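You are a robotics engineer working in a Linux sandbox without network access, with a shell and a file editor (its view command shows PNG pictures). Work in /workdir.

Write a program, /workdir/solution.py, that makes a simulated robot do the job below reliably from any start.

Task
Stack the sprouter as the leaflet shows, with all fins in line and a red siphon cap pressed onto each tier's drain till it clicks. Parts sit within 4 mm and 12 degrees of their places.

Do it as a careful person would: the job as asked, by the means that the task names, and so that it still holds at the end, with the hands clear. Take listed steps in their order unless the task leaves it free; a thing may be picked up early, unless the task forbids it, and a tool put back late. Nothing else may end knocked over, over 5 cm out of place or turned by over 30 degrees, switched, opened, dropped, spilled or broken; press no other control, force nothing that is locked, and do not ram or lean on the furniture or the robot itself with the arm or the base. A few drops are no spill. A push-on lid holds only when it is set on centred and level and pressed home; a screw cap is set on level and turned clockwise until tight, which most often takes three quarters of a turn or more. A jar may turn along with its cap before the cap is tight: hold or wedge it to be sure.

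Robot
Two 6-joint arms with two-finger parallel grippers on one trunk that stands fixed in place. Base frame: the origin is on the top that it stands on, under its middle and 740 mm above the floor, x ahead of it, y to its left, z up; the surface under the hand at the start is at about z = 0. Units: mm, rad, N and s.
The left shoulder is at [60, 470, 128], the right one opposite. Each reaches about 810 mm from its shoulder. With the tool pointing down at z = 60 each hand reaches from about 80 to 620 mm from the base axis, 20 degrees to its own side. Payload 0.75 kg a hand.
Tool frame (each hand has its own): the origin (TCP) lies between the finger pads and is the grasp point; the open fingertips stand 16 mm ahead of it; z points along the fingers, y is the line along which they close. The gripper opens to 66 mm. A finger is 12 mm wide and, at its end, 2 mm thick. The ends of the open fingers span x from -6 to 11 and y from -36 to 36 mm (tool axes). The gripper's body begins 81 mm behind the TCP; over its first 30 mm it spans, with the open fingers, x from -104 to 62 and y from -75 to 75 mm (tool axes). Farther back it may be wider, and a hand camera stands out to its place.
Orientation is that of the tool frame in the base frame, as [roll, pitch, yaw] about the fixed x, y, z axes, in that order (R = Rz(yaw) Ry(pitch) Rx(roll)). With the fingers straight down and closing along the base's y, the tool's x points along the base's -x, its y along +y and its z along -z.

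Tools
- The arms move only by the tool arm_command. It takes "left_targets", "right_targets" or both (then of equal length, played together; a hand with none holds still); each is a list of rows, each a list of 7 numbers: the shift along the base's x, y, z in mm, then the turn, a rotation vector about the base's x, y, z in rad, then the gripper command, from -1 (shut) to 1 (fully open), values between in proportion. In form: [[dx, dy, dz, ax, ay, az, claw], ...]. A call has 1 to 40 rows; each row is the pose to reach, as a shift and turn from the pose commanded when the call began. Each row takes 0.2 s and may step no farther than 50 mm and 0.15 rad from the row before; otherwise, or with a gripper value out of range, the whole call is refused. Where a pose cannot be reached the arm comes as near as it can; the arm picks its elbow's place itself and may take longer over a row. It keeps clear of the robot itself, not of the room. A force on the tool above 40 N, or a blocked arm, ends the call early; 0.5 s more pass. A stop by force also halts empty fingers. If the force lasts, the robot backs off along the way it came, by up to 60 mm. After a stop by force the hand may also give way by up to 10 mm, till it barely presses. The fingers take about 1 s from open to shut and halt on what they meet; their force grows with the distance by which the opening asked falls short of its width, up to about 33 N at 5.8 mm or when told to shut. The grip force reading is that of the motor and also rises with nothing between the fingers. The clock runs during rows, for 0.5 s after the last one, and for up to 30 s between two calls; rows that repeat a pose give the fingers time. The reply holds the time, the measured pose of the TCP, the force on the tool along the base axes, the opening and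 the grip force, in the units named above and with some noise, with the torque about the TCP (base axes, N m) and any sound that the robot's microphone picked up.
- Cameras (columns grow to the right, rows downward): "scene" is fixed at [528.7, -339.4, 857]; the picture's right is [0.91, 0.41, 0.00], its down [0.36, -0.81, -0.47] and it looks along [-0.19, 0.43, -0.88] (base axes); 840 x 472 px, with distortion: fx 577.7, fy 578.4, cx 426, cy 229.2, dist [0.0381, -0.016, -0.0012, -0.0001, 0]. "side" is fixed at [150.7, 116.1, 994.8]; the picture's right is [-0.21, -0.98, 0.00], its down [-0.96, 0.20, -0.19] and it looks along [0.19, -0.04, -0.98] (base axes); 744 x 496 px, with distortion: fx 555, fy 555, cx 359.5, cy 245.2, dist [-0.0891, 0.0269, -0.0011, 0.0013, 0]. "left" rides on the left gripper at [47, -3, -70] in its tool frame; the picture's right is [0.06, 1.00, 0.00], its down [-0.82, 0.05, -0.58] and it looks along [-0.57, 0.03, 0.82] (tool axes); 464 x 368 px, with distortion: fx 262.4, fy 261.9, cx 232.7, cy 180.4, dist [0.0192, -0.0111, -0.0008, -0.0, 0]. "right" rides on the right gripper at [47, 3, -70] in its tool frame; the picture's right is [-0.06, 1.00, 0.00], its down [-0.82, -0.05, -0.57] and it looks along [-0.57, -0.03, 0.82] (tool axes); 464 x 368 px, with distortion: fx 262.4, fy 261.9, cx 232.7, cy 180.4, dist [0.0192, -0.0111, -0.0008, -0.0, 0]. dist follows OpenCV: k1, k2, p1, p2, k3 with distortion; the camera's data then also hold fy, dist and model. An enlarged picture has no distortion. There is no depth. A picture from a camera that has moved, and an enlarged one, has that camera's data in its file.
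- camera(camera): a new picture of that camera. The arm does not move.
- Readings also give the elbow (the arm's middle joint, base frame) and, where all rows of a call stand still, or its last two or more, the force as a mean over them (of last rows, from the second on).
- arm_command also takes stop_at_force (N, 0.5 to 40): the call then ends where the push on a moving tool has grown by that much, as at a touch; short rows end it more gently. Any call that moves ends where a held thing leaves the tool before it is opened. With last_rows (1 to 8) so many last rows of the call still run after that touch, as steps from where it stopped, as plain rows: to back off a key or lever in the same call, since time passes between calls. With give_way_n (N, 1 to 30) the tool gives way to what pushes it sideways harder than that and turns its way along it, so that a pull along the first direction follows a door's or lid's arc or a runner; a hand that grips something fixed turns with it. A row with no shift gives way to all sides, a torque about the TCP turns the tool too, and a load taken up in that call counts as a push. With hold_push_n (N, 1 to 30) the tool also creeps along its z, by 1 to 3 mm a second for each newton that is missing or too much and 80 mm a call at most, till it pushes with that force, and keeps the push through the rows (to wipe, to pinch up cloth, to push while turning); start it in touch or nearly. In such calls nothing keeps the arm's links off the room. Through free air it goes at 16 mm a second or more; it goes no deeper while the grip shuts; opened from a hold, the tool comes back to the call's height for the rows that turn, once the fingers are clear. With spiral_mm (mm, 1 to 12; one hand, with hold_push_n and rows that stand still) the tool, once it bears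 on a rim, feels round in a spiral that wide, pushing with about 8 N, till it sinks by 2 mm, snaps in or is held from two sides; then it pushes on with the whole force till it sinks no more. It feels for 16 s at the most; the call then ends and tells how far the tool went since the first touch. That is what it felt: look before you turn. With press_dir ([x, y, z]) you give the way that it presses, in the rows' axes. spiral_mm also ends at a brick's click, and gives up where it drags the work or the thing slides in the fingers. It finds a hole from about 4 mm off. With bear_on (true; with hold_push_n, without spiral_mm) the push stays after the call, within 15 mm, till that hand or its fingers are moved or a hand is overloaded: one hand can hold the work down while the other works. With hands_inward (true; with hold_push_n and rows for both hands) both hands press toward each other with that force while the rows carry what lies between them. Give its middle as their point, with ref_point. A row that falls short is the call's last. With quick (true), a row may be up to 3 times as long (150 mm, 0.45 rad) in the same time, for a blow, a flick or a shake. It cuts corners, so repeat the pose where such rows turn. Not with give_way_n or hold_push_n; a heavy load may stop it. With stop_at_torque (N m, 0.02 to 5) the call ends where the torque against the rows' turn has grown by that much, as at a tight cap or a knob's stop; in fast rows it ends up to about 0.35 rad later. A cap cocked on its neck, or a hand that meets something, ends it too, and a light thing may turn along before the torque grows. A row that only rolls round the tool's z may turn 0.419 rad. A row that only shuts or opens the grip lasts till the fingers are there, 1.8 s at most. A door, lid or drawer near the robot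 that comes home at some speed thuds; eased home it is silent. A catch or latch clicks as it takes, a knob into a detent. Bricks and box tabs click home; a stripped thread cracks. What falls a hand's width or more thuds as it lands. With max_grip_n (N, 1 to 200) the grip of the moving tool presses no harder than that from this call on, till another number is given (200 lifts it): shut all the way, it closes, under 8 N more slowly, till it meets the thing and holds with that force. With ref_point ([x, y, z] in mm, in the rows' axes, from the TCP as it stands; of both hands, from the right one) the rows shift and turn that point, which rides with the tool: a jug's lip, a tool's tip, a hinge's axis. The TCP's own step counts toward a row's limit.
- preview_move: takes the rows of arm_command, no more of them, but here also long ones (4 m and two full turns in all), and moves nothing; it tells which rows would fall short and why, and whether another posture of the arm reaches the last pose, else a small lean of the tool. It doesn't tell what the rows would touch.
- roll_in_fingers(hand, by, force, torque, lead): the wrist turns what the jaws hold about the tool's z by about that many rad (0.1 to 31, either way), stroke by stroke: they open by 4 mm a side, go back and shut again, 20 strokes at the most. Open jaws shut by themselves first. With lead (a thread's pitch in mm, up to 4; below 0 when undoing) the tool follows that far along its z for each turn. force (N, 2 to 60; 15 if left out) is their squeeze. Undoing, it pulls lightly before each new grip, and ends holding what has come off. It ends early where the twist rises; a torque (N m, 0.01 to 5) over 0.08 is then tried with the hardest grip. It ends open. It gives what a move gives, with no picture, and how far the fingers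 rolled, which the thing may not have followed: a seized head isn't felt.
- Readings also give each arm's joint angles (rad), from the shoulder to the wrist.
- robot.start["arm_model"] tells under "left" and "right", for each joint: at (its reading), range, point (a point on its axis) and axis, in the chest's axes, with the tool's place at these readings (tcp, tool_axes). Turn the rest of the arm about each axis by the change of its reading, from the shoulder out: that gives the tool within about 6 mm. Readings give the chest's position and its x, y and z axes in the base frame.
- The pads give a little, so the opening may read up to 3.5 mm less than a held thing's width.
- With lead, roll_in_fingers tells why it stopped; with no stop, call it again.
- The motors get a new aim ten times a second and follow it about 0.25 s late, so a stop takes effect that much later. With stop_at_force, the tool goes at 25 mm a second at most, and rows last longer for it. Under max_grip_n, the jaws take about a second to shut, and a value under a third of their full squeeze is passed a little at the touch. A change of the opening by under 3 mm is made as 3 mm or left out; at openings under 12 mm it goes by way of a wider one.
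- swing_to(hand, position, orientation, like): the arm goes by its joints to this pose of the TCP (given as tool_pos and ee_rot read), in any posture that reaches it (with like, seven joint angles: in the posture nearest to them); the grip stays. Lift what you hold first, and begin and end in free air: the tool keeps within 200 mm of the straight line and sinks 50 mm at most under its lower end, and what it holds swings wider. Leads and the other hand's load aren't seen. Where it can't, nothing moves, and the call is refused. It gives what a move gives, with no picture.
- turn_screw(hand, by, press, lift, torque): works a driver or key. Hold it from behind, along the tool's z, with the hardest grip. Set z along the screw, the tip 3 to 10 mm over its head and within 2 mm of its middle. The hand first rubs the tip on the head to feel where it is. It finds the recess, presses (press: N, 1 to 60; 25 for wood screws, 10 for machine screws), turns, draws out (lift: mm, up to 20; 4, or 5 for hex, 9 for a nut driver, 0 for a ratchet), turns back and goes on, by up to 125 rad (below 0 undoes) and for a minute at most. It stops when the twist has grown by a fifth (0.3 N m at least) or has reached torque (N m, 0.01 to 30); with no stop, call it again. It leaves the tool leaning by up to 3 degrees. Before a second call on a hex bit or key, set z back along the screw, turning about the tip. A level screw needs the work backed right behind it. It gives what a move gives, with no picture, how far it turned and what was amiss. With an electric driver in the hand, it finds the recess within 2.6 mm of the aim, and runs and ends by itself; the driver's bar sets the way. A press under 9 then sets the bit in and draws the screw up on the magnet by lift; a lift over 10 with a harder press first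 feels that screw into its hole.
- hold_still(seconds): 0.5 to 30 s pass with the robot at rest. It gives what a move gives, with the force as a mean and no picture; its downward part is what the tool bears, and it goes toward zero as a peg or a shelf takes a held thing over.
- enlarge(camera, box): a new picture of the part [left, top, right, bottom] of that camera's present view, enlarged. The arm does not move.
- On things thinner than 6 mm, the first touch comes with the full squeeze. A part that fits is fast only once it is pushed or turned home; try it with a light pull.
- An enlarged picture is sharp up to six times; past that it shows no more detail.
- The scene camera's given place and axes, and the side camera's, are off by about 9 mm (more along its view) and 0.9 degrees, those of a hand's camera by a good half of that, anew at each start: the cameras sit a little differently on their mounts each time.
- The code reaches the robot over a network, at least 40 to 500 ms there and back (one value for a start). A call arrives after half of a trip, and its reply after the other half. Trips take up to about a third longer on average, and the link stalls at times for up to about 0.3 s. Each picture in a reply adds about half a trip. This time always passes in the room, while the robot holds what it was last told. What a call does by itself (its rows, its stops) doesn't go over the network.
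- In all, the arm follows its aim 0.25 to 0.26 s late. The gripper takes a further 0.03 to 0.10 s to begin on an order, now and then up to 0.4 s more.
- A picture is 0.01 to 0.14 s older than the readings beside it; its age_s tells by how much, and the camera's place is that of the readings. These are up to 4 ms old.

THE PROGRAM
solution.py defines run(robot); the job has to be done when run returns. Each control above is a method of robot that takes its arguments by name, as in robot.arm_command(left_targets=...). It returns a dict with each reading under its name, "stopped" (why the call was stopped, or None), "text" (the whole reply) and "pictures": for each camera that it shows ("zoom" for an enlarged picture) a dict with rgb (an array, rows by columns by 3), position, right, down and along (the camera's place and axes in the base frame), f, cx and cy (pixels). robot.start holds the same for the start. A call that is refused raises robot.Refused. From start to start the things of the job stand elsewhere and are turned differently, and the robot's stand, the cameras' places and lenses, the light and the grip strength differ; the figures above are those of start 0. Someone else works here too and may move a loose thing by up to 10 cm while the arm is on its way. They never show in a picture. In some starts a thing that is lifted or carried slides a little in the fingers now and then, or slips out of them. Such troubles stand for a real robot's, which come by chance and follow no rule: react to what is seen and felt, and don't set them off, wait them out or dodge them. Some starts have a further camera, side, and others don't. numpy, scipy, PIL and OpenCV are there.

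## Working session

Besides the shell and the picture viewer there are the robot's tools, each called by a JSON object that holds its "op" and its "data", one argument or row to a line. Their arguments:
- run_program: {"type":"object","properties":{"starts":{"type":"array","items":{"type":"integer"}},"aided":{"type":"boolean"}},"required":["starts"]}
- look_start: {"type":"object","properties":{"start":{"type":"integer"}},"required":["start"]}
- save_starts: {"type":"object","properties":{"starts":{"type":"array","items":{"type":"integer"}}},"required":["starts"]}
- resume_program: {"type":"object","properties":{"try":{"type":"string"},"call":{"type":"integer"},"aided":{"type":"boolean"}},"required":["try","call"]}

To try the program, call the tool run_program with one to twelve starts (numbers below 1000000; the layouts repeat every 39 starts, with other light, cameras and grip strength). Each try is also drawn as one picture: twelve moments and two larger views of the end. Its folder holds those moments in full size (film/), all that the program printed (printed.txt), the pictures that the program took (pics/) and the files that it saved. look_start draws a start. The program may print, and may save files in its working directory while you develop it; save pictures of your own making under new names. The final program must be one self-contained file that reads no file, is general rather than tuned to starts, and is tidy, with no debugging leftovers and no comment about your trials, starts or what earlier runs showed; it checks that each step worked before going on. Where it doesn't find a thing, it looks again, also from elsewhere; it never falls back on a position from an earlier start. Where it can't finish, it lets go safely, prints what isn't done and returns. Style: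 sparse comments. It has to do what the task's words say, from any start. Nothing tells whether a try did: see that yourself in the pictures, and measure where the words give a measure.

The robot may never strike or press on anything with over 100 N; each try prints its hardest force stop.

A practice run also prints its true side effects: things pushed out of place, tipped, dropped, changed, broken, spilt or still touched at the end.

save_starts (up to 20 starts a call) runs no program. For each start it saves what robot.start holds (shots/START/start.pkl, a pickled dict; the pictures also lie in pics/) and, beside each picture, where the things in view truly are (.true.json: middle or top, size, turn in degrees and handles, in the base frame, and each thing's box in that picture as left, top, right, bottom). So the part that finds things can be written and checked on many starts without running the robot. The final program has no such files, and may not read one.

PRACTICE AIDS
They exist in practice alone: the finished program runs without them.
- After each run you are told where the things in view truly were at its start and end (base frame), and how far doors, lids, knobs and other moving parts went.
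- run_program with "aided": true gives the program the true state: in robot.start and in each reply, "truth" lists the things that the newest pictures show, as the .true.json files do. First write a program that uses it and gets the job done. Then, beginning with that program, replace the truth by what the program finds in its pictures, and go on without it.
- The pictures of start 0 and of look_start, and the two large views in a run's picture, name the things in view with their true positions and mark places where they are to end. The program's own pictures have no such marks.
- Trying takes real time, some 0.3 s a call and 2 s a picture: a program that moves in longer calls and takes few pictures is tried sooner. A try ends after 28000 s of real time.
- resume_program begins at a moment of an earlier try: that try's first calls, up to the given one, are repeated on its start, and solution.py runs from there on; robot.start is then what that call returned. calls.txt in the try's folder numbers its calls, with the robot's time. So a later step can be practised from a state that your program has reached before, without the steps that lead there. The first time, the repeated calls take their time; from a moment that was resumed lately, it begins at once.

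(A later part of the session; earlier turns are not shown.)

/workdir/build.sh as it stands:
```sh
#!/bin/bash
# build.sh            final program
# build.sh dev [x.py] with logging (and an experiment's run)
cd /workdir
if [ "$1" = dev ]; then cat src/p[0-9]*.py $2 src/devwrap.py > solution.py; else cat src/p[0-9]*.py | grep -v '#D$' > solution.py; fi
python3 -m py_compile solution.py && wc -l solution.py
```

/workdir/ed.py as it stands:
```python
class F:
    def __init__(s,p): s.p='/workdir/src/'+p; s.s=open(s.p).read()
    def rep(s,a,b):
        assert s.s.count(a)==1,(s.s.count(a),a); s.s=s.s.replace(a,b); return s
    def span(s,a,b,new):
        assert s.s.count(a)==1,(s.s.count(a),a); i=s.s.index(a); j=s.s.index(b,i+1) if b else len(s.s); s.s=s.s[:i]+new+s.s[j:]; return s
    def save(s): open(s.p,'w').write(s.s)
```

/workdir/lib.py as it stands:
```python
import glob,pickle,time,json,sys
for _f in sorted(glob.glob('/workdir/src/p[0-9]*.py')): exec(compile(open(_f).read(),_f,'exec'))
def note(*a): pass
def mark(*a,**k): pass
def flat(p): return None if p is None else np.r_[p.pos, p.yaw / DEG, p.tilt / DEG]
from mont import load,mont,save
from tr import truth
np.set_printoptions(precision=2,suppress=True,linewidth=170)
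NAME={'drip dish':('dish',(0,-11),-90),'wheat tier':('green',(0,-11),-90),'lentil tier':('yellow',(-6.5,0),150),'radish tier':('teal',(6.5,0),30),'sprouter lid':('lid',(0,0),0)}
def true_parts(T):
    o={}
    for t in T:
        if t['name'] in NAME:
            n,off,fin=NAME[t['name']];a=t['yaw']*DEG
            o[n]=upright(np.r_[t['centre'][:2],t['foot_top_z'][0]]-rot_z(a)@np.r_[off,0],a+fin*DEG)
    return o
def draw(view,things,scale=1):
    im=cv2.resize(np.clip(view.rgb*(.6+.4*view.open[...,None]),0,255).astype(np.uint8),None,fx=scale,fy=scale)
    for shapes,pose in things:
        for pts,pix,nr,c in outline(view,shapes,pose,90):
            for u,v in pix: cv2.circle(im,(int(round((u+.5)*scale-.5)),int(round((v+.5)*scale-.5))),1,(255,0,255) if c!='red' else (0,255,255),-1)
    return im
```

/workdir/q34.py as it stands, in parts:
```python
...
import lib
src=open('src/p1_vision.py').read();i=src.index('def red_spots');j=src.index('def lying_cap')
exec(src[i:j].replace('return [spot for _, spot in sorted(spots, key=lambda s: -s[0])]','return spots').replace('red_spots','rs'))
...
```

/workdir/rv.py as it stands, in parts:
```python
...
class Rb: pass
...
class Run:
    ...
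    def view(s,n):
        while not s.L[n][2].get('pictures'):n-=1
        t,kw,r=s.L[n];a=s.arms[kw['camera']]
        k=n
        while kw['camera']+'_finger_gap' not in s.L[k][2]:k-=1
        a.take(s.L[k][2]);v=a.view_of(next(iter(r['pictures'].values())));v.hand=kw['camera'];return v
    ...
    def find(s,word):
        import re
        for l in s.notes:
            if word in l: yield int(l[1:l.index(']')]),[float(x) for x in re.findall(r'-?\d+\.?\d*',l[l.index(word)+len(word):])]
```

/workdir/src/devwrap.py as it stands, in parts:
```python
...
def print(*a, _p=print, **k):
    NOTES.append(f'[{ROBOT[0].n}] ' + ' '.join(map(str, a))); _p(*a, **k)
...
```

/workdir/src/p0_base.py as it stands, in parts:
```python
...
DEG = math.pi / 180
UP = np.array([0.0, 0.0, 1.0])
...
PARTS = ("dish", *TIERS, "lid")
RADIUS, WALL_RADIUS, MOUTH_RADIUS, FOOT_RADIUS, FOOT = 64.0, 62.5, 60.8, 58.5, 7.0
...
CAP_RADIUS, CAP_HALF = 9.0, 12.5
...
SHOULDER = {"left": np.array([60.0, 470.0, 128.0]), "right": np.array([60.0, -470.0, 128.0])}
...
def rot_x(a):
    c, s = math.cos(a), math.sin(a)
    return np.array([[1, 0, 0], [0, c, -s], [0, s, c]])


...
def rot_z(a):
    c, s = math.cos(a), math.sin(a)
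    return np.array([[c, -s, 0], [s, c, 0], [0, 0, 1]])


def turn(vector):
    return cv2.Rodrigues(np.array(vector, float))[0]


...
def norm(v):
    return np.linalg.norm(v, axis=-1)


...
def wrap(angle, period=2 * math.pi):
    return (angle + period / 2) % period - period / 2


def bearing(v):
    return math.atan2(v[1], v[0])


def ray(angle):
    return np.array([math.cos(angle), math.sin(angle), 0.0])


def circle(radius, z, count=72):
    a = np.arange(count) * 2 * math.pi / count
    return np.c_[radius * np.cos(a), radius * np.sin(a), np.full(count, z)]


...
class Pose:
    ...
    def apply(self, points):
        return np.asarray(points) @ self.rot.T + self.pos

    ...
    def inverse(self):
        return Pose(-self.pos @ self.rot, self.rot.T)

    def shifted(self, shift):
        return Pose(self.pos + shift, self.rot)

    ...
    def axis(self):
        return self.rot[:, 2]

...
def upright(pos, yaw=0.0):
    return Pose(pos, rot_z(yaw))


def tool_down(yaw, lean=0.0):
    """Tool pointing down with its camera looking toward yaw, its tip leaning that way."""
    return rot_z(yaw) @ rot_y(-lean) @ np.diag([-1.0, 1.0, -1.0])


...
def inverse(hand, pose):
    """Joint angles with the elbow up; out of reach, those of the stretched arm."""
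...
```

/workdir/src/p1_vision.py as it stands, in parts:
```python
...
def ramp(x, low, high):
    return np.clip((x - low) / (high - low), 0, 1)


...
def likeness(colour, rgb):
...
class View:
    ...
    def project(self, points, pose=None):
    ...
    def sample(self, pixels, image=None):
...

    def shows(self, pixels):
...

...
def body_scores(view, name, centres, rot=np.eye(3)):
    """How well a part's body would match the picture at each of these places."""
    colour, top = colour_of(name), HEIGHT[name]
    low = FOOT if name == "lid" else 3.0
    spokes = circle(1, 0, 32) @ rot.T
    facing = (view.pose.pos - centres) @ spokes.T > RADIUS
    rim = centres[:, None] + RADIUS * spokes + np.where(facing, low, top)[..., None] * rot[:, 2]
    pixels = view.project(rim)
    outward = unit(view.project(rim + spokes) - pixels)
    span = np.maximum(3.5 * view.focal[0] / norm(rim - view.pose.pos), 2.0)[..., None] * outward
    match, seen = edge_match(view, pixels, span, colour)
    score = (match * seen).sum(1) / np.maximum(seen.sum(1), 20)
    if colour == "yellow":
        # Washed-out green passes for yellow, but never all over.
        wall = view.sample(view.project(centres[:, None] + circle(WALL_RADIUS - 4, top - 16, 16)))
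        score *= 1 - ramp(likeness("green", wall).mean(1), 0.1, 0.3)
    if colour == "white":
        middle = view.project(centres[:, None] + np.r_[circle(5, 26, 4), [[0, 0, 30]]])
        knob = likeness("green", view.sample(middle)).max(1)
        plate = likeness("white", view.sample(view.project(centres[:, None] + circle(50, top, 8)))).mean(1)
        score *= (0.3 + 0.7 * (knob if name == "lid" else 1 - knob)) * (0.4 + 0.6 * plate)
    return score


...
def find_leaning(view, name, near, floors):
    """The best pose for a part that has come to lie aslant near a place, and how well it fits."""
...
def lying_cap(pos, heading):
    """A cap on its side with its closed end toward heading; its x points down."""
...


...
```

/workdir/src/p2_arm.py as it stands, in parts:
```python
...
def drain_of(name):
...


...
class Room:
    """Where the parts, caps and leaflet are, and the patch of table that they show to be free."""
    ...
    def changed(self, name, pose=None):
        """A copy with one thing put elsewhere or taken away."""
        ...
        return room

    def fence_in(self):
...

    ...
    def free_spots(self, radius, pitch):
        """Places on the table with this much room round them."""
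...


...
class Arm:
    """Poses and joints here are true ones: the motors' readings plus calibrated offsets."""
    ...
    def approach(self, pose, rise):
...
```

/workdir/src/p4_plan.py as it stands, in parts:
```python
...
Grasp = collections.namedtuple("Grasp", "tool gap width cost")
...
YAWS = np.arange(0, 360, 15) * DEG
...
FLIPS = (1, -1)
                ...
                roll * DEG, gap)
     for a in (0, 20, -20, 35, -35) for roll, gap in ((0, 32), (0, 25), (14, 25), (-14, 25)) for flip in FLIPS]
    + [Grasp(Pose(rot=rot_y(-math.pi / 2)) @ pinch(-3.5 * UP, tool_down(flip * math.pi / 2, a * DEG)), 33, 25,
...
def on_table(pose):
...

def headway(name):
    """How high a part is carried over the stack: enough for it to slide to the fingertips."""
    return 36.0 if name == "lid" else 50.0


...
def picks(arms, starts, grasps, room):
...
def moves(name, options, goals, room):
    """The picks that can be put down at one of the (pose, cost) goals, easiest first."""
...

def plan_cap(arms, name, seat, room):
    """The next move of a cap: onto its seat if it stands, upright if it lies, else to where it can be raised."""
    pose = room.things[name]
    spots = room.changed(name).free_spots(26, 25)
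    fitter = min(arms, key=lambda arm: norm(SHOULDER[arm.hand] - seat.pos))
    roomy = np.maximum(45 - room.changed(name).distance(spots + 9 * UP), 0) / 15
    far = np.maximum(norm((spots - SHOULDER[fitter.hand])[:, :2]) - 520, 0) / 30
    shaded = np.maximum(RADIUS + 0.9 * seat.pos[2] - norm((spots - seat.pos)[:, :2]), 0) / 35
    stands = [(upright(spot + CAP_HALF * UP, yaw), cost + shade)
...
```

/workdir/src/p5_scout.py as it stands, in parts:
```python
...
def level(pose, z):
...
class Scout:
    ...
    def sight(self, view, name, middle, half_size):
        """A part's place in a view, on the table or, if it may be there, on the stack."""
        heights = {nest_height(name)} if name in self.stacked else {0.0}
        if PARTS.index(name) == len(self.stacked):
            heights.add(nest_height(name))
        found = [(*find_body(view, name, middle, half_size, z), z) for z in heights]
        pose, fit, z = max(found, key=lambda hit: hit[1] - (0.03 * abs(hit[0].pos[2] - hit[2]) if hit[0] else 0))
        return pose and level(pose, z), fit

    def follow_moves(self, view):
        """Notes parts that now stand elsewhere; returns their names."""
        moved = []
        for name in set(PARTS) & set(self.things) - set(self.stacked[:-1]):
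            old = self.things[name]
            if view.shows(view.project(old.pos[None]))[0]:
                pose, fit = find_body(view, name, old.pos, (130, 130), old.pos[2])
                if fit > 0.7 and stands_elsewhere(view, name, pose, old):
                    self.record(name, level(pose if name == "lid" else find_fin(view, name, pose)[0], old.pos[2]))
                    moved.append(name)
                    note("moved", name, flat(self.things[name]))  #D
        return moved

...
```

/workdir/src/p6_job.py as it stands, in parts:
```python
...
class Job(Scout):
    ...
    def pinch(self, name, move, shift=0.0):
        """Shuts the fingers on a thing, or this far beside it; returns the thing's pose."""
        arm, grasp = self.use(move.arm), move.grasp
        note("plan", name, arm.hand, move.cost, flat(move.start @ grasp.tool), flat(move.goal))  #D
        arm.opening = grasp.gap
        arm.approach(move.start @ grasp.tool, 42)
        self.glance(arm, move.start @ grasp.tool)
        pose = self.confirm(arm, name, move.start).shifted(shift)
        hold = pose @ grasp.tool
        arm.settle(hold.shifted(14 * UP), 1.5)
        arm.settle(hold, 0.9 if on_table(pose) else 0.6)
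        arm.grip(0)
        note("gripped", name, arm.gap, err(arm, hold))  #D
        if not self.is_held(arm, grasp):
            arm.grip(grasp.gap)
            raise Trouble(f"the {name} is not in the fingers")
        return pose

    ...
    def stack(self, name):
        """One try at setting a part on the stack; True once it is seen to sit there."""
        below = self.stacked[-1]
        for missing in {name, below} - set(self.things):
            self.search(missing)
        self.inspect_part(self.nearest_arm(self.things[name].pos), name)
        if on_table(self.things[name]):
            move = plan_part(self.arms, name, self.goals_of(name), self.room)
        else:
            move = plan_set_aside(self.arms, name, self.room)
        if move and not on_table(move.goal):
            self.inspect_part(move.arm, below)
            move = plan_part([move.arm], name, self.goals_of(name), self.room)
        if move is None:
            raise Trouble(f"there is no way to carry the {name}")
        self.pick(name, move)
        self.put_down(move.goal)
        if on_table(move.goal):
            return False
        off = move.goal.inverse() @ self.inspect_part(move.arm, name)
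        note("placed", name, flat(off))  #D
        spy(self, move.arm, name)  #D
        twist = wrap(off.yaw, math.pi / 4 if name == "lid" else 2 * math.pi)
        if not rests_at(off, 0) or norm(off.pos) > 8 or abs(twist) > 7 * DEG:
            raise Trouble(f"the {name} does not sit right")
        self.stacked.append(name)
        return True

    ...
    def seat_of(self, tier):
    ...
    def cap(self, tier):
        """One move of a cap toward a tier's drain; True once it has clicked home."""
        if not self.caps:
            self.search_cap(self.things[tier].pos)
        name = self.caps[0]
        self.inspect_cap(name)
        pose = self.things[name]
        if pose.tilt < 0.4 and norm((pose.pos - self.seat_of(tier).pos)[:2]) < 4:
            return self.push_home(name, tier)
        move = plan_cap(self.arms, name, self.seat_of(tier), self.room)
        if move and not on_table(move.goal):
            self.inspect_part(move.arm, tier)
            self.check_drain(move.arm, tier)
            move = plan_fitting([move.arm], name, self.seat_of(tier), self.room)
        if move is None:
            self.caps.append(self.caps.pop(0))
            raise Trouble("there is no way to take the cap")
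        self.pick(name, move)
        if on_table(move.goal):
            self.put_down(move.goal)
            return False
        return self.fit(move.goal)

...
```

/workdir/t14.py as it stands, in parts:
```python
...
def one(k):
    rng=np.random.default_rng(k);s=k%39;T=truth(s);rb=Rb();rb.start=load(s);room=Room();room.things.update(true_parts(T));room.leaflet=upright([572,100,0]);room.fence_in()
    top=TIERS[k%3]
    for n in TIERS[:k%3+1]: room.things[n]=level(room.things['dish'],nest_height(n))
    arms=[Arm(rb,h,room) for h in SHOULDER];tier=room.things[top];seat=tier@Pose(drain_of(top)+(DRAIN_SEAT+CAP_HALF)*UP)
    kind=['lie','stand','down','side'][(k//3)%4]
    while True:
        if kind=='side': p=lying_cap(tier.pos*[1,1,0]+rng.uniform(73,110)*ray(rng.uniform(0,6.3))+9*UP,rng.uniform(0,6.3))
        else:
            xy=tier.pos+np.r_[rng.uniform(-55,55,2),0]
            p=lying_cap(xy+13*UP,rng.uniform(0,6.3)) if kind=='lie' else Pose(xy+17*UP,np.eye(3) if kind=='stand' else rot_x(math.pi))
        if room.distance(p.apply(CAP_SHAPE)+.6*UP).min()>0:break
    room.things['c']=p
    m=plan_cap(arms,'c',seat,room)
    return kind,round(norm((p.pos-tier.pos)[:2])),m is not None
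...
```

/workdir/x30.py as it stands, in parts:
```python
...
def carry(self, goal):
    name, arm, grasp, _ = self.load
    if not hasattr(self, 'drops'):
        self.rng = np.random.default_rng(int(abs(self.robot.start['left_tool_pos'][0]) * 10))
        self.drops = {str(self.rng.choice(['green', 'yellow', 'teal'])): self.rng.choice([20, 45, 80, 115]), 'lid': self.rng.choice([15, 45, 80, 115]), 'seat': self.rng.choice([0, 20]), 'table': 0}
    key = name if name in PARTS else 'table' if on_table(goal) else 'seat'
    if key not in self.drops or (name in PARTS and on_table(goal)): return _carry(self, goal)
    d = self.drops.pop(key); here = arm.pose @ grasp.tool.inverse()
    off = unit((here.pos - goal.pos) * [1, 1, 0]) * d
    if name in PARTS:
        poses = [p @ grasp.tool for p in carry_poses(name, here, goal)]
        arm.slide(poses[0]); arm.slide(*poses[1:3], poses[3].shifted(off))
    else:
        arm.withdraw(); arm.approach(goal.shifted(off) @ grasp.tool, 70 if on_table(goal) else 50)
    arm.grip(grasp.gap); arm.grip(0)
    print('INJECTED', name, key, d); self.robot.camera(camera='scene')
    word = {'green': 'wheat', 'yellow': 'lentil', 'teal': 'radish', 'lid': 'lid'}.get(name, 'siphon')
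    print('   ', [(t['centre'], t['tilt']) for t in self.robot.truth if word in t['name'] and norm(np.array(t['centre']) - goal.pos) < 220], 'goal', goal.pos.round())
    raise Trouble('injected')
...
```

```bash
cd /workdir && python3 - <<'E'
from ed import F
F('p1_vision.py').rep('''    spokes = circle(1, 0, 32) @ rot.T
    facing''','''    spokes = circle(1, 0, 32) @ rot.T

    def looks(colour, points):
        return likeness(colour, view.sample(view.project(centres[:, None] + points @ rot.T)))

    facing''').span('''        wall = view.sample(view.project(centres[:, None] + circle(WALL_RADIUS - 4''','''        score *= (0.3 + 0.7''','''        score *= 1 - ramp(looks("green", circle(WALL_RADIUS - 4, top - 16, 16)).mean(1), 0.1, 0.3)
    if colour == "white":
        knob = looks("green", np.r_[circle(5, 26, 4), [[0, 0, 30]]]).max(1)
        plate = looks("white", circle(50, top, 8)).mean(1)
''').save()
F('p5_scout.py').rep('''        """A part's place in a view, on the table or, if it may be there, on the stack."""''','''        """A part's place in a view: on the table or, if it may be there, on the stack; flat or aslant."""''').rep('''        return pose and level(pose, z), fit
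''','''        if pose and fit < 0.7 and name not in self.stacked:
            leaning, leaning_fit = find_leaning(view, name, pose.pos, heights)
            if leaning_fit > max(fit, 0.58) and is_aslant(leaning):
                return leaning, leaning_fit
        return pose and level(pose, z), fit
''').rep('''            if view.shows(view.project(old.pos[None]))[0]:''','''            if view.shows(view.project(old.pos[None]))[0] and not is_aslant(old):''').save()
F('p4_plan.py').rep('''def headway(name):''','''def is_aslant(pose):
    return pose.tilt > 7 * DEG


def headway(name):''').rep('''for roll, gap in ((0, 32), (0, 25), (14, 25), (-14, 25)) for flip in FLIPS]''','''for roll, gap in ((0, 32), (0, 25), (14, 25), (-14, 25)) for flip in FLIPS]''').rep('''def plan_cap(arms, name, seat, room):''','''def plan_lift_out(arms, name, room):
    """Any narrow, shallow hold that gets a cap out of a tight place, to be set down the way it is."""
    pose, rest = room.things[name], room.changed(name)
    stands = abs(pose.axis[2]) > 0.7
    yaws, tips = (YAWS, 4 * UP) if stands else (bearing(pose.axis) + np.array([0, math.pi]), -2 * UP)
    rolls = (0, 8, -8) if stands else (0, 14, -14, 24, -24)
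    grasps = [Grasp(pose.inverse() @ pinch(pose.pos + tips, turn(roll * DEG * ray(yaw)) @ tool_down(yaw, lean * DEG)),
                    23, 18, abs(lean) / 20 + abs(roll) / 8)
              for yaw, lean, roll in itertools.product(yaws, (0, 15, -15, 30, -30, 42, -42), rolls)]
    places = [(Pose(spot + (CAP_HALF if stands else CAP_RADIUS) * UP, rot_z(yaw) @ pose.rot), 0)
              for spot in rest.free_spots(45, 25) for yaw in YAWS[::3]]
    return next(iter(moves(name, picks(arms, [pose], grasps, room)[:4], places, room)), None)


def plan_cap(arms, name, seat, room):''').save()
F('p6_job.py').rep('''        arm.approach(move.start @ grasp.tool, 42)
''','''        way_in = move.start.axis if name in PARTS else UP
        arm.approach((move.start @ grasp.tool).shifted(42 * (way_in - UP)), 42)
''').rep("hold.shifted(14 * UP), 1.5","hold.shifted(14 * way_in), 1.5").rep('''        if on_table(self.things[name]):
            move = plan_part''','''        if on_table(self.things[name]) and not is_aslant(self.things[name]):
            move = plan_part''').rep('''        move = plan_cap(self.arms, name, self.seat_of(tier), self.room)
''','''        move = plan_cap(self.arms, name, self.seat_of(tier), self.room) or plan_lift_out(self.arms, name, self.room)
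''').save()
E
sed -i "s/m=plan_cap(arms,'c',seat,room)/m=plan_cap(arms,'c',seat,room) or plan_lift_out(arms,'c',room)/" t14.py; python3 t14.py 144
```

```text
lie 27 36 fail r [28, 38, 39, 42, 43, 46, 46, 47, 48]
stand 27 36 fail r [44, 45, 46, 48, 49, 49, 49, 50, 50]
down 0 36 fail r [11, 13, 14, 18, 18, 19, 23, 24, 25, 25, 26, 29, 30, 31, 32, 32, 32, 37, 37, 38, 38, 39, 41, 42, 43, 43, 45, 46, 47, 47, 48, 48, 49, 50, 51, 51]
side 33 36 fail r [81, 82, 100]
82.12032294273376
```

```bash
cd /workdir && sed -i 's/^                    23, 18, abs(lean)/                    25, 18, abs(lean)/' src/p4_plan.py; python3 t14.py 144
```

```text
lie 27 36 fail r [28, 38, 38, 42, 43, 46, 46, 47, 48]
stand 36 36 fail r []
down 36 36 fail r []
side 33 36 fail r [81, 82, 100]
109.74983882904053
```

```bash
cd /workdir && sed -i "s/self.rng.choice(\[20, 45, 80, 115\]), 'lid': self.rng.choice(\[15, 45, 80, 115\]), 'seat': self.rng.choice(\[0, 20\]), 'table': 0}/self.rng.choice([20, 45, 80, 80]), 'lid': self.rng.choice([15, 30, 45]), 'seat': self.rng.choice([-14, 12, 20])}/; s/'lid': 'lid'}.get(name, 'siphon')/'lid': 'sprouter lid'}.get(name, 'siphon')/; s/< 220\]/< 320]/" x30.py && grep -n "drops = " x30.py | cut -c1-250 && ./build.sh dev x30.py
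```

```text
9:        self.drops = {str(self.rng.choice(['green', 'yellow', 'teal'])): self.rng.choice([20, 45, 80, 80]), 'lid': self.rng.choice([15, 30, 45]), 'seat': self.rng.choice([-14, 12, 20])}
1975 solution.py
```

{"op": "run_program", "data": {
  "starts": [124,125,127,128,129,130],
  "aided": true
}}

```text
start 124: the program ran to its end; ended at 1499 s after 1029 calls; force stops 0; side effects: none; picture: runs/027_start124/film.png
truly, at the start (base frame, mm): drip dish middle [273.0, 138.0, 20.0], turned -71.0 degrees; wheat tier middle [185.0, -91.0, 21.0], turned -66.0 degrees; lentil tier middle [475.0, 194.0, 21.0], turned -40.0 degrees; radish tier middle [288.0, 427.0, 21.0], turned 3.0 degrees; sprouter lid middle [480.0, 7.0, 17.0], turned -94.0 degrees; siphon cap middle [382.0, -101.0, 9.0], turned 132.0 degrees; siphon cap middle [429.0, -98.0, 9.0], turned 133.0 degrees; siphon cap middle [429.0, 390.0, 9.0], turned -172.0 degrees; pineapple cube middle [319.0, -255.0, 25.0], turned -89.0 degrees; carrot stub middle [382.0, -254.0, 19.0], turned -89.0 degrees; cucumber round middle [445.0, -252.0, 24.0], turned -69.0 degrees; apple wedge middle [253.0, -252.0, 18.0], turned -68.0 degrees; kale floret middle [510.0, -252.0, 23.0], turned -85.0 degrees; pineapple cube middle [318.0, -326.0, 25.0], turned -66.0 degrees; carrot stub middle [381.0, -325.0, 19.0], turned -111.0 degrees; shallow foil pan middle [382.0, -325.0, 11.0], turned -90.0 degrees
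truly, at the end (base frame, mm): drip dish middle [273.0, 138.0, 20.0], turned -72.0 degrees; wheat tier middle [274.0, 138.0, 54.0], turned -71.0 degrees; lentil tier middle [280.0, 137.0, 89.0], turned 50.0 degrees; radish tier middle [276.0, 143.0, 124.0], turned 168.0 degrees; sprouter lid middle [283.0, 143.0, 155.0], turned -116.0 degrees; siphon cap middle [277.0, 112.0, 123.0], turned 0.0 degrees; apple wedge middle [256.0, -397.0, 18.0], turned -109.0 degrees; pineapple cube middle [316.0, -395.0, 25.0], turned -105.0 degrees; apple wedge middle [253.0, -326.0, 18.0], turned -108.0 degrees; pineapple cube middle [318.0, -326.0, 25.0], turned -66.0 degrees; carrot stub middle [382.0, -395.0, 19.0], turned -70.0 degrees; week box middle [324.0, -650.0, 30.0], turned -90.0 degrees; carrot stub middle [381.0, -325.0, 19.0], turned -111.0 degrees; cucumber round middle [445.0, -397.0, 24.0], turned -70.0 degrees; shallow foil pan middle [382.0, -325.0, 11.0], turned -90.0 degrees; apple wedge middle [253.0, -252.0, 18.0], turned -68.0 degrees
INJECTED green green 80
    [([226.0, 38.0, 39.0], 23)] goal [283. 140.  33.]
Trying again: injected.
INJECTED cap 1 seat 12
    [([382.0, -101.0, 9.0], 90), ([429.0, -98.0, 9.0], 90), ([281.0, 165.0, 46.0], 90)] goal [313. 151.  53.]
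Trying again: injected.
INJECTED lid lid 15
    [([290.0, 138.0, 159.0], 12)] goal [282. 142. 138.]
Trying again: injected.
The sprouter is stacked and all three caps are on.
calls 1029

start 125: the program ran to its end; ended at 1134 s after 747 calls; force stops 0; side effects: none; picture: runs/027_start125/film.png
truly, at the start (base frame, mm): drip dish middle [304.0, 100.0, 20.0], turned -90.0 degrees; wheat tier middle [158.0, -80.0, 21.0], turned -138.0 degrees; lentil tier middle [463.0, 275.0, 21.0], turned -49.0 degrees; radish tier middle [264.0, 305.0, 21.0], turned -23.0 degrees; sprouter lid middle [423.0, -66.0, 17.0], turned -96.0 degrees; siphon cap middle [536.0, -101.0, 9.0], turned 102.0 degrees; siphon cap middle [597.0, -161.0, 9.0], turned 77.0 degrees; siphon cap middle [393.0, 454.0, 9.0], turned -92.0 degrees; pineapple cube middle [319.0, -255.0, 25.0], turned -89.0 degrees; carrot stub middle [381.0, -254.0, 19.0], turned -89.0 degrees; cucumber round middle [445.0, -252.0, 24.0], turned -69.0 degrees; apple wedge middle [253.0, -252.0, 18.0], turned -68.0 degrees; kale floret middle [510.0, -253.0, 23.0], turned -85.0 degrees; carrot stub middle [381.0, -325.0, 19.0], turned -111.0 degrees; pineapple cube middle [318.0, -326.0, 25.0], turned -66.0 degrees; shallow foil pan middle [382.0, -325.0, 11.0], turned -90.0 degrees
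truly, at the end (base frame, mm): drip dish middle [304.0, 101.0, 20.0], turned -90.0 degrees; wheat tier middle [303.0, 102.0, 54.0], turned -90.0 degrees; lentil tier middle [463.0, 275.0, 21.0], turned -49.0 degrees; radish tier middle [264.0, 305.0, 21.0], turned -23.0 degrees; sprouter lid middle [423.0, -66.0, 17.0], turned -96.0 degrees; siphon cap middle [536.0, -101.0, 9.0], turned 102.0 degrees; siphon cap middle [153.0, -24.0, 13.0], turned -13.0 degrees; siphon cap middle [347.0, 124.0, 46.0], turned 59.0 degrees; apple wedge middle [255.0, -397.0, 18.0], turned -109.0 degrees; pineapple cube middle [316.0, -395.0, 25.0], turned -105.0 degrees; carrot stub middle [382.0, -395.0, 19.0], turned -70.0 degrees; pineapple cube middle [318.0, -326.0, 25.0], turned -66.0 degrees; apple wedge middle [253.0, -326.0, 18.0], turned -108.0 degrees; week box middle [324.0, -650.0, 30.0], turned -90.0 degrees; carrot stub middle [381.0, -325.0, 19.0], turned -111.0 degrees; cucumber round middle [445.0, -397.0, 24.0], turned -70.0 degrees
Trying again: the green part has been moved.
INJECTED green green 80
    [([215.0, 8.0, 21.0], 0)] goal [314.  98.  33.]
Trying again: injected.
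INJECTED cap 3 seat -14
    [([536.0, -101.0, 9.0], 90), ([347.0, 124.0, 46.0], 90)] goal [345.  99.  53.]
Trying again: injected.
Trying again: there is no way to take the cap.
Stopped, since a step keeps failing. Not done: cap green, centre green, stack yellow, cap yellow, centre yellow, stack teal, cap teal, centre teal, stack lid, centre lid
calls 747

start 127: the program ran to its end; ended at 3806 s after 1837 calls; force stops 0; side effects: none; picture: runs/027_start127/film.png
truly, at the start (base frame, mm): drip dish middle [268.0, 112.0, 20.0], turned -128.0 degrees; wheat tier middle [222.0, -92.0, 21.0], turned 75.0 degrees; lentil tier middle [475.0, 194.0, 21.0], turned -40.0 degrees; radish tier middle [228.0, 328.0, 21.0], turned 99.0 degrees; sprouter lid middle [457.0, -30.0, 17.0], turned -88.0 degrees; siphon cap middle [537.0, -133.0, 9.0], turned 12.0 degrees; siphon cap middle [405.0, -125.0, 9.0], turned -93.0 degrees; siphon cap middle [483.0, 325.0, 9.0], turned 17.0 degrees; pineapple cube middle [319.0, -255.0, 25.0], turned -89.0 degrees; apple wedge middle [253.0, -252.0, 18.0], turned -68.0 degrees; carrot stub middle [382.0, -254.0, 19.0], turned -89.0 degrees; cucumber round middle [445.0, -252.0, 24.0], turned -69.0 degrees; pineapple cube middle [318.0, -326.0, 25.0], turned -66.0 degrees; apple wedge middle [253.0, -326.0, 18.0], turned -108.0 degrees; carrot stub middle [381.0, -325.0, 19.0], turned -111.0 degrees; shallow foil pan middle [382.0, -325.0, 11.0], turned -90.0 degrees
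truly, at the end (base frame, mm): drip dish middle [268.0, 112.0, 20.0], turned -128.0 degrees; wheat tier middle [268.0, 112.0, 54.0], turned -128.0 degrees; lentil tier middle [271.0, 106.0, 89.0], turned -7.0 degrees; radish tier middle [274.0, 112.0, 124.0], turned 113.0 degrees; sprouter lid middle [321.0, 28.0, 64.0], turned -133.0 degrees; siphon cap middle [248.0, 94.0, 123.0], turned -134.0 degrees; apple wedge middle [256.0, -397.0, 18.0], turned -109.0 degrees; pineapple cube middle [316.0, -395.0, 25.0], turned -105.0 degrees; apple wedge middle [253.0, -326.0, 18.0], turned -108.0 degrees; pineapple cube middle [318.0, -326.0, 25.0], turned -66.0 degrees; carrot stub middle [382.0, -395.0, 19.0], turned -70.0 degrees; week box middle [324.0, -650.0, 30.0], turned -90.0 degrees; carrot stub middle [381.0, -325.0, 19.0], turned -111.0 degrees; cucumber round middle [445.0, -397.0, 24.0], turned -70.0 degrees; shallow foil pan middle [382.0, -325.0, 11.0], turned -90.0 degrees; apple wedge middle [253.0, -252.0, 18.0], turned -68.0 degrees
INJECTED green green 80
    [([240.0, 4.0, 44.0], 23)] goal [279. 105.  33.]
Trying again: injected.
INJECTED cap 2 seat -14
    [([405.0, -125.0, 9.0], 90), ([300.0, 65.0, 50.0], 0)] goal [304.  85.  53.]
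Trying again: injected.
INJECTED lid lid 30
    [([321.0, 28.0, 64.0], 81)] goal [280. 103. 138.]
Trying again: injected.
Trying again: the lid part is not to be seen.
Trying again: the lid part is not to be seen.
Trying again: the lid part was not where it had been.
Trying again: the lid part is not to be seen.
Trying again: the lid part is not to be seen.
Trying again: the lid part is not to be seen.
Trying again: the lid part is not to be seen.
Trying again: the lid part is not to be seen.
Trying again: the lid part is not to be seen.
Trying again: the lid part is not to be seen.
Trying again: the lid part is not to be seen.
Trying again: the lid part is not to be seen.
Trying again: the lid part is not to be seen.
Trying again: the lid part is not to be seen.
Trying again: the lid part is not to be seen.
Stopped, since a step keeps failing. Not done: stack lid, centre lid
calls 1837

start 128: the program ran to its end; ended at 2048 s after 1263 calls; force stops 0; side effects: none; picture: runs/027_start128/film.png
truly, at the start (base frame, mm): drip dish middle [268.0, 114.0, 20.0], turned -84.0 degrees; wheat tier middle [145.0, -48.0, 21.0], turned -86.0 degrees; lentil tier middle [460.0, 248.0, 21.0], turned -38.0 degrees; radish tier middle [229.0, 291.0, 21.0], turned -94.0 degrees; sprouter lid middle [468.0, 47.0, 17.0], turned -78.0 degrees; siphon cap middle [329.0, -109.0, 13.0], turned 57.0 degrees; siphon cap middle [497.0, -67.0, 9.0], turned -6.0 degrees; siphon cap middle [349.0, 473.0, 9.0], turned 57.0 degrees; pineapple cube middle [319.0, -205.0, 25.0], turned -89.0 degrees; carrot stub middle [382.0, -204.0, 19.0], turned -89.0 degrees; cucumber round middle [445.0, -202.0, 24.0], turned -69.0 degrees; apple wedge middle [253.0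, -202.0, 18.0], turned -68.0 degrees; kale floret middle [510.0, -202.0, 23.0], turned -85.0 degrees; carrot stub middle [381.0, -275.0, 19.0], turned -111.0 degrees; pineapple cube middle [318.0, -276.0, 25.0], turned -66.0 degrees; shallow foil pan middle [382.0, -275.0, 11.0], turned -90.0 degrees
truly, at the end (base frame, mm): drip dish middle [268.0, 114.0, 20.0], turned -84.0 degrees; wheat tier middle [268.0, 115.0, 54.0], turned -85.0 degrees; lentil tier middle [275.0, 112.0, 89.0], turned 35.0 degrees; radish tier middle [275.0, 117.0, 124.0], turned 157.0 degrees; sprouter lid middle [468.0, 47.0, 17.0], turned -78.0 degrees; week box middle [324.0, -600.0, 30.0], turned -90.0 degrees; apple wedge middle [256.0, -347.0, 18.0], turned -109.0 degrees; pineapple cube middle [316.0, -345.0, 25.0], turned -105.0 degrees; carrot stub middle [382.0, -345.0, 19.0], turned -70.0 degrees; apple wedge middle [253.0, -276.0, 18.0], turned -108.0 degrees; pineapple cube middle [318.0, -276.0, 25.0], turned -66.0 degrees; cucumber round middle [445.0, -347.0, 24.0], turned -70.0 degrees; carrot stub middle [381.0, -275.0, 19.0], turned -111.0 degrees; shallow foil pan middle [382.0, -275.0, 11.0], turned -90.0 degrees; pineapple cube middle [319.0, -205.0, 25.0], turned -89.0 degrees; apple wedge middle [253.0, -202.0, 18.0], turned -68.0 degrees
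Trying again: the green part has been moved.
INJECTED cap 2 seat 12
    [([329.0, -109.0, 13.0], 0), ([497.0, -67.0, 9.0], 90), ([317.0, 97.0, 46.0], 90)] goal [305. 120.  53.]
Trying again: injected.
Trying again: there is no way to take the cap.
INJECTED teal teal 45
    [([260.0, 164.0, 131.0], 0)] goal [274. 118. 103.]
Trying again: injected.
Trying again: a cap was not where it had been.
Trying again: no cap is to be seen.
Trying again: a cap was not where it had been.
Trying again: no cap is to be seen.
Trying again: a cap was not where it had been.
Trying again: no cap is to be seen.
Trying again: a cap was not where it had been.
Trying again: no cap is to be seen.
Trying again: no cap is to be seen.
Trying again: a cap was not where it had been.
Trying again: no cap is to be seen.
Trying again: a cap was not where it had been.
Trying again: no cap is to be seen.
Trying again: no cap is to be seen.
Trying again: a cap was not where it had been.
Trying again: no cap is to be seen.
Stopped, since a step keeps failing. Not done: cap teal, centre teal, stack lid, centre lid
calls 1263

start 129: the program ran to its end; ended at 2258 s after 1177 calls; force stops 0; side effects: none; picture: runs/027_start129/film.png
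truly, at the start (base frame, mm): drip dish middle [286.0, 86.0, 20.0], turned -103.0 degrees; wheat tier middle [244.0, -89.0, 21.0], turned -100.0 degrees; lentil tier middle [475.0, 194.0, 21.0], turned -40.0 degrees; radish tier middle [221.0, 334.0, 21.0], turned -133.0 degrees; sprouter lid middle [461.0, -25.0, 17.0], turned -92.0 degrees; siphon cap middle [578.0, -159.0, 9.0], turned 28.0 degrees; siphon cap middle [468.0, -154.0, 9.0], turned 44.0 degrees; siphon cap middle [343.0, 273.0, 9.0], turned -171.0 degrees; pineapple cube middle [319.0, -255.0, 25.0], turned -89.0 degrees; carrot stub middle [381.0, -254.0, 19.0], turned -89.0 degrees; apple wedge middle [253.0, -252.0, 18.0], turned -68.0 degrees; cucumber round middle [445.0, -252.0, 24.0], turned -69.0 degrees; pineapple cube middle [318.0, -326.0, 25.0], turned -66.0 degrees; carrot stub middle [381.0, -325.0, 19.0], turned -111.0 degrees; apple wedge middle [253.0, -326.0, 18.0], turned -108.0 degrees; shallow foil pan middle [382.0, -325.0, 11.0], turned -90.0 degrees
truly, at the end (base frame, mm): drip dish middle [287.0, 88.0, 20.0], turned -103.0 degrees; wheat tier middle [287.0, 89.0, 54.0], turned -101.0 degrees; lentil tier middle [292.0, 86.0, 89.0], turned 17.0 degrees; radish tier middle [293.0, 93.0, 124.0], turned 137.0 degrees; sprouter lid middle [461.0, -25.0, 17.0], turned -92.0 degrees; pineapple cube middle [316.0, -395.0, 25.0], turned -105.0 degrees; apple wedge middle [255.0, -397.0, 18.0], turned -109.0 degrees; carrot stub middle [382.0, -395.0, 19.0], turned -70.0 degrees; pineapple cube middle [318.0, -326.0, 25.0], turned -66.0 degrees; apple wedge middle [253.0, -326.0, 18.0], turned -108.0 degrees; week box middle [324.0, -650.0, 30.0], turned -90.0 degrees;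 carrot stub middle [381.0, -325.0, 19.0], turned -111.0 degrees; cucumber round middle [445.0, -397.0, 24.0], turned -70.0 degrees; shallow foil pan middle [382.0, -325.0, 11.0], turned -90.0 degrees; pineapple cube middle [319.0, -255.0, 25.0], turned -89.0 degrees; apple wedge middle [253.0, -252.0, 18.0], turned -68.0 degrees
INJECTED cap 1 seat -14
    [([468.0, -154.0, 9.0], 90), ([293.0, 43.0, 46.0], 89)] goal [329.  78.  53.]
Trying again: injected.
Trying again: there is no way to take the cap.
INJECTED teal teal 80
    [] goal [300.  86. 103.]
Trying again: injected.
Trying again: the teal part was not where it had been.
Trying again: a cap was not where it had been.
Trying again: no cap is to be seen.
Trying again: a cap was not where it had been.
Trying again: no cap is to be seen.
Trying again: a cap was not where it had been.
Trying again: no cap is to be seen.
Trying again: a cap was not where it had been.
Trying again: no cap is to be seen.
Trying again: a cap was not where it had been.
Trying again: no cap is to be seen.
Trying again: a cap was not where it had been.
Trying again: no cap is to be seen.
Trying again: a cap was not where it had been.
Trying again: no cap is to be seen.
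Trying again: a cap was not where it had been.
Trying again: no cap is to be seen.
Stopped, since a step keeps failing. Not done: cap teal, centre teal, stack lid, centre lid
calls 1177

start 130: the program ran to its end; ended at 2069 s after 1361 calls; force stops 0; side effects: none; picture: runs/027_start130/film.png
truly, at the start (base frame, mm): drip dish middle [273.0, 130.0, 20.0], turned -77.0 degrees; wheat tier middle [262.0, -46.0, 21.0], turned 105.0 degrees; lentil tier middle [475.0, 244.0, 21.0], turned -40.0 degrees; radish tier middle [211.0, 330.0, 21.0], turned 151.0 degrees; sprouter lid middle [454.0, 32.0, 17.0], turned -85.0 degrees; siphon cap middle [540.0, -92.0, 9.0], turned -58.0 degrees; siphon cap middle [486.0, -72.0, 9.0], turned 67.0 degrees; siphon cap middle [375.0, 406.0, 9.0], turned 71.0 degrees; pineapple cube middle [319.0, -205.0, 25.0], turned -89.0 degrees; apple wedge middle [253.0, -202.0, 18.0], turned -68.0 degrees; carrot stub middle [381.0, -204.0, 19.0], turned -89.0 degrees; cucumber round middle [445.0, -202.0, 24.0], turned -69.0 degrees; pineapple cube middle [318.0, -276.0, 25.0], turned -66.0 degrees; apple wedge middle [253.0, -276.0, 18.0], turned -108.0 degrees; carrot stub middle [381.0, -275.0, 19.0], turned -111.0 degrees; shallow foil pan middle [382.0, -275.0, 11.0], turned -90.0 degrees
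truly, at the end (base frame, mm): drip dish middle [273.0, 131.0, 20.0], turned -76.0 degrees; wheat tier middle [273.0, 131.0, 54.0], turned -77.0 degrees; lentil tier middle [279.0, 130.0, 89.0], turned 43.0 degrees; radish tier middle [276.0, 137.0, 124.0], turned 164.0 degrees; sprouter lid middle [454.0, 32.0, 17.0], turned -85.0 degrees; week box middle [324.0, -600.0, 30.0], turned -90.0 degrees; apple wedge middle [255.0, -347.0, 18.0], turned -109.0 degrees; pineapple cube middle [316.0, -345.0, 25.0], turned -105.0 degrees; carrot stub middle [382.0, -345.0, 19.0], turned -70.0 degrees; apple wedge middle [253.0, -276.0, 18.0], turned -108.0 degrees; pineapple cube middle [318.0, -276.0, 25.0], turned -66.0 degrees; cucumber round middle [445.0, -347.0, 24.0], turned -70.0 degrees; carrot stub middle [381.0, -275.0, 19.0], turned -111.0 degrees; shallow foil pan middle [382.0, -275.0, 11.0], turned -90.0 degrees; apple wedge middle [253.0, -202.0, 18.0], turned -68.0 degrees; pineapple cube middle [319.0, -205.0, 25.0], turned -89.0 degrees
INJECTED cap 1 seat -14
    [([486.0, -72.0, 9.0], 90), ([291.0, 174.0, 46.0], 89)] goal [319. 139.  53.]
Trying again: injected.
Trying again: there is no way to take the cap.
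INJECTED yellow yellow 45
    [([327.0, 160.0, 96.0], 0)] goal [288. 133.  68.]
Trying again: injected.
Trying again: a cap was not where it had been.
Trying again: no cap is to be seen.
Trying again: no cap is to be seen.
Trying again: no cap is to be seen.
Trying again: no cap is to be seen.
Trying again: no cap is to be seen.
Trying again: no cap is to be seen.
Trying again: no cap is to be seen.
Trying again: no cap is to be seen.
Trying again: no cap is to be seen.
Trying again: no cap is to be seen.
Trying again: no cap is to be seen.
Trying again: no cap is to be seen.
Trying again: no cap is to be seen.
Trying again: no cap is to be seen.
Trying again: no cap is to be seen.
Stopped, since a step keeps failing. Not done: cap teal, centre teal, stack lid, centre lid
calls 1361
```

```bash
cd /workdir && python3 - <<'E'
from ed import F
F('p4_plan.py').span('''def plan_lift_out(arms, name, room):''','''def plan_cap(''','''def plan_lift_out(arms, name, room):
    """Any narrow, shallow hold that gets a cap out of a tight place, to be set down the way it is."""
    pose, grasps = room.things[name], []
    stands = abs(pose.axis[2]) > 0.7
    for yaw, lean, roll in itertools.product(YAWS if stands else YAWS[::6], (0, 15, -15, 30, -30, 42, -42),
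                                             (0, 8, -8, 16, -16, 24, -24)):
        lengthwise = not stands and abs(math.sin(yaw)) > 0.5
        if abs(roll) < 10 or not (stands or lengthwise):
            rot = rot_z(bearing(pose.axis) + yaw) @ rot_x(roll * DEG) @ tool_down(0, lean * DEG)
            tool = pinch(pose.pos + (4 if stands else 1 if lengthwise else -1.5) * UP, rot)
            gap, width = (33, 25) if lengthwise else (25, 18)
            grasps.append(Grasp(pose.inverse() @ tool, gap, width, abs(lean) / 20 + abs(roll) / 8))
    places = [(Pose(spot + (CAP_HALF if stands else CAP_RADIUS) * UP, rot_z(yaw) @ pose.rot), 0)
              for spot in room.changed(name).free_spots(45, 25) for yaw in YAWS[::3]]
    return next(iter(moves(name, picks(arms, [pose], grasps, room)[:4], places, room)), None)


''').save()
E
python3 t14.py 144; for s in 125 128 129 130; do grep -B2 "no way" runs/027_start$s/notes.txt | grep "inspect"; done
```

```text
lie 32 36 fail r [38, 43, 47, 48]
stand 36 36 fail r []
down 36 36 fail r []
side 33 36 fail r [81, 82, 100]
142.8986096382141
[293] inspect cap 3 [346.1 121.1  46. ] [-0.8  0.5 -0. ] 0.71
[247] inspect cap 2 [305.8 103.7  52.6] [-0.  0.  1.] 0.42
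[251] inspect cap 2 [312.2 100.3  46. ] [-0.6 -0.8  0. ] 0.82
[221] inspect cap 1 [294.   42.5  46. ] [ 0.7 -0.7 -0. ] 0.68
[240] inspect cap 1 [296.  172.4  46. ] [ 0.7 -0.7  0. ] 0.53
[243] inspect cap 1 [295.3 172.7  46. ] [-0.7  0.7  0. ] 0.95
```

```bash
cd /workdir && cat > t16.py <<'E'
from rv import *
import re
for s,pos,ax in [(125,[346.1,121.1,46],[-.8,.5]),(128,[312.2,100.3,46],[-.6,-.8]),(129,[294,42.5,46],[.7,-.7]),(130,[295.3,172.7,46],[-.7,.7])]:
    R=Run(f'027_start{s}');g=[v for n,v in R.find('inspect green') if v[2]>25][0]
    room=Room();room.things['green']=upright([g[0],g[1],33],g[3]*DEG);room.things['dish']=upright([g[0],g[1],0],g[3]*DEG);room.things['lid']=upright([480,0,0]);room.things['teal']=upright([230,330,0]);room.fence_in()
    rb=Rb();rb.start=R.L[0][2];arms=[Arm(rb,h,room) for h in SHOULDER]
    p=room.things['c']=lying_cap(pos,bearing(ax));d=p.pos-room.things['green'].pos
    m=plan_lift_out(arms,'c',room)
    print(s,'r',norm(d[:2]).round(),'angle to radial',round(wrap(bearing(ax)-bearing(d),math.pi)/DEG),'drain',norm((room.things['green'].apply(drain_of('green'))-p.pos)[:2]).round(),m and (m.cost,m.grasp.gap))
E
python3 t16.py
```

```text
125 r 40.0 angle to radial -65 drain 23.0 (np.float64(4.1205268362435525), 33)
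128 r 41.0 angle to radial 77 drain 21.0 (np.float64(4.483470398900334), 33)
129 r 44.0 angle to radial 52 drain 51.0 None
130 r 41.0 angle to radial 55 drain 40.0 (np.float64(5.5089203135925535), 25)
```

```bash
cd /workdir && python3 - <<'E'
from ed import F
F('p4_plan.py').span('''    for yaw, lean, roll in itertools.product(YAWS if stands''','''    places = [(Pose(spot + (CAP_HALF''','''    for yaw, lean, roll in itertools.product(YAWS, (0, 15, -15, 30, -30, 42, -42), (0, 8, -8, 16, -16, 24, -24)):
        skew = 0 if stands else abs(math.sin(yaw))
        lengthwise = skew > 0.99
        if abs(roll) < 10 if stands or lengthwise else skew < 0.51:
            rot = rot_z(bearing(pose.axis) + yaw) @ rot_x(roll * DEG) @ tool_down(0, lean * DEG)
            tool = pinch(pose.pos + (4 if stands else 1 if lengthwise else -1.5) * UP, rot)
            gap, width = (33, 25) if lengthwise else (25 + 12 * skew, 18)
            grasps.append(Grasp(pose.inverse() @ tool, gap, width, abs(lean) / 20 + abs(roll) / 8 + 3 * skew))
''').save()
E
python3 t16.py; python3 t14.py 144
```

```text
125 r 40.0 angle to radial -65 drain 23.0 (np.float64(7.1205268362435525), 33)
128 r 41.0 angle to radial 77 drain 21.0 (np.float64(7.483470398900334), 33)
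129 r 44.0 angle to radial 52 drain 51.0 None
130 r 41.0 angle to radial 55 drain 40.0 (np.float64(5.508920313592554), 25.0)
lie 32 36 fail r [38, 43, 47, 48]
stand 36 36 fail r []
down 36 36 fail r []
side 34 36 fail r [81, 82]
147.15649819374084
```

```bash
cd /workdir && python3 - <<'E'
from ed import F
F('p4_plan.py').span('''    for yaw, lean, roll in itertools.product(YAWS, (0, 15, -15, 30''','''    places = [(Pose(spot + (CAP_HALF''','''    for yaw, lean, roll in itertools.product(YAWS if stands else YAWS[::6], (0, 15, -15, 30, -30, 42, -42),
                                             (0, 8, -8, 16, -16, 24, -24)):
        lengthwise = not stands and abs(math.sin(yaw)) > 0.5
        if abs(roll) < 10 or not (stands or lengthwise):
            rot = rot_z(bearing(pose.axis) + yaw) @ rot_x(roll * DEG) @ tool_down(0, lean * DEG)
            tool = pinch(pose.pos + (4 if stands else 1 if lengthwise else -1.5) * UP, rot)
            gap, width = (33, 25) if lengthwise else (25, 18)
            grasps.append(Grasp(pose.inverse() @ tool, gap, width, abs(lean) / 20 + abs(roll) / 8))
''').save()
E
sed "s/^    key = name if name in PARTS.*/    key = None if name in PARTS else 'table' if on_table(goal) else 'seat'/" x30.py > x31.py; ./build.sh dev x31.py
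```

```text
1978 solution.py
```

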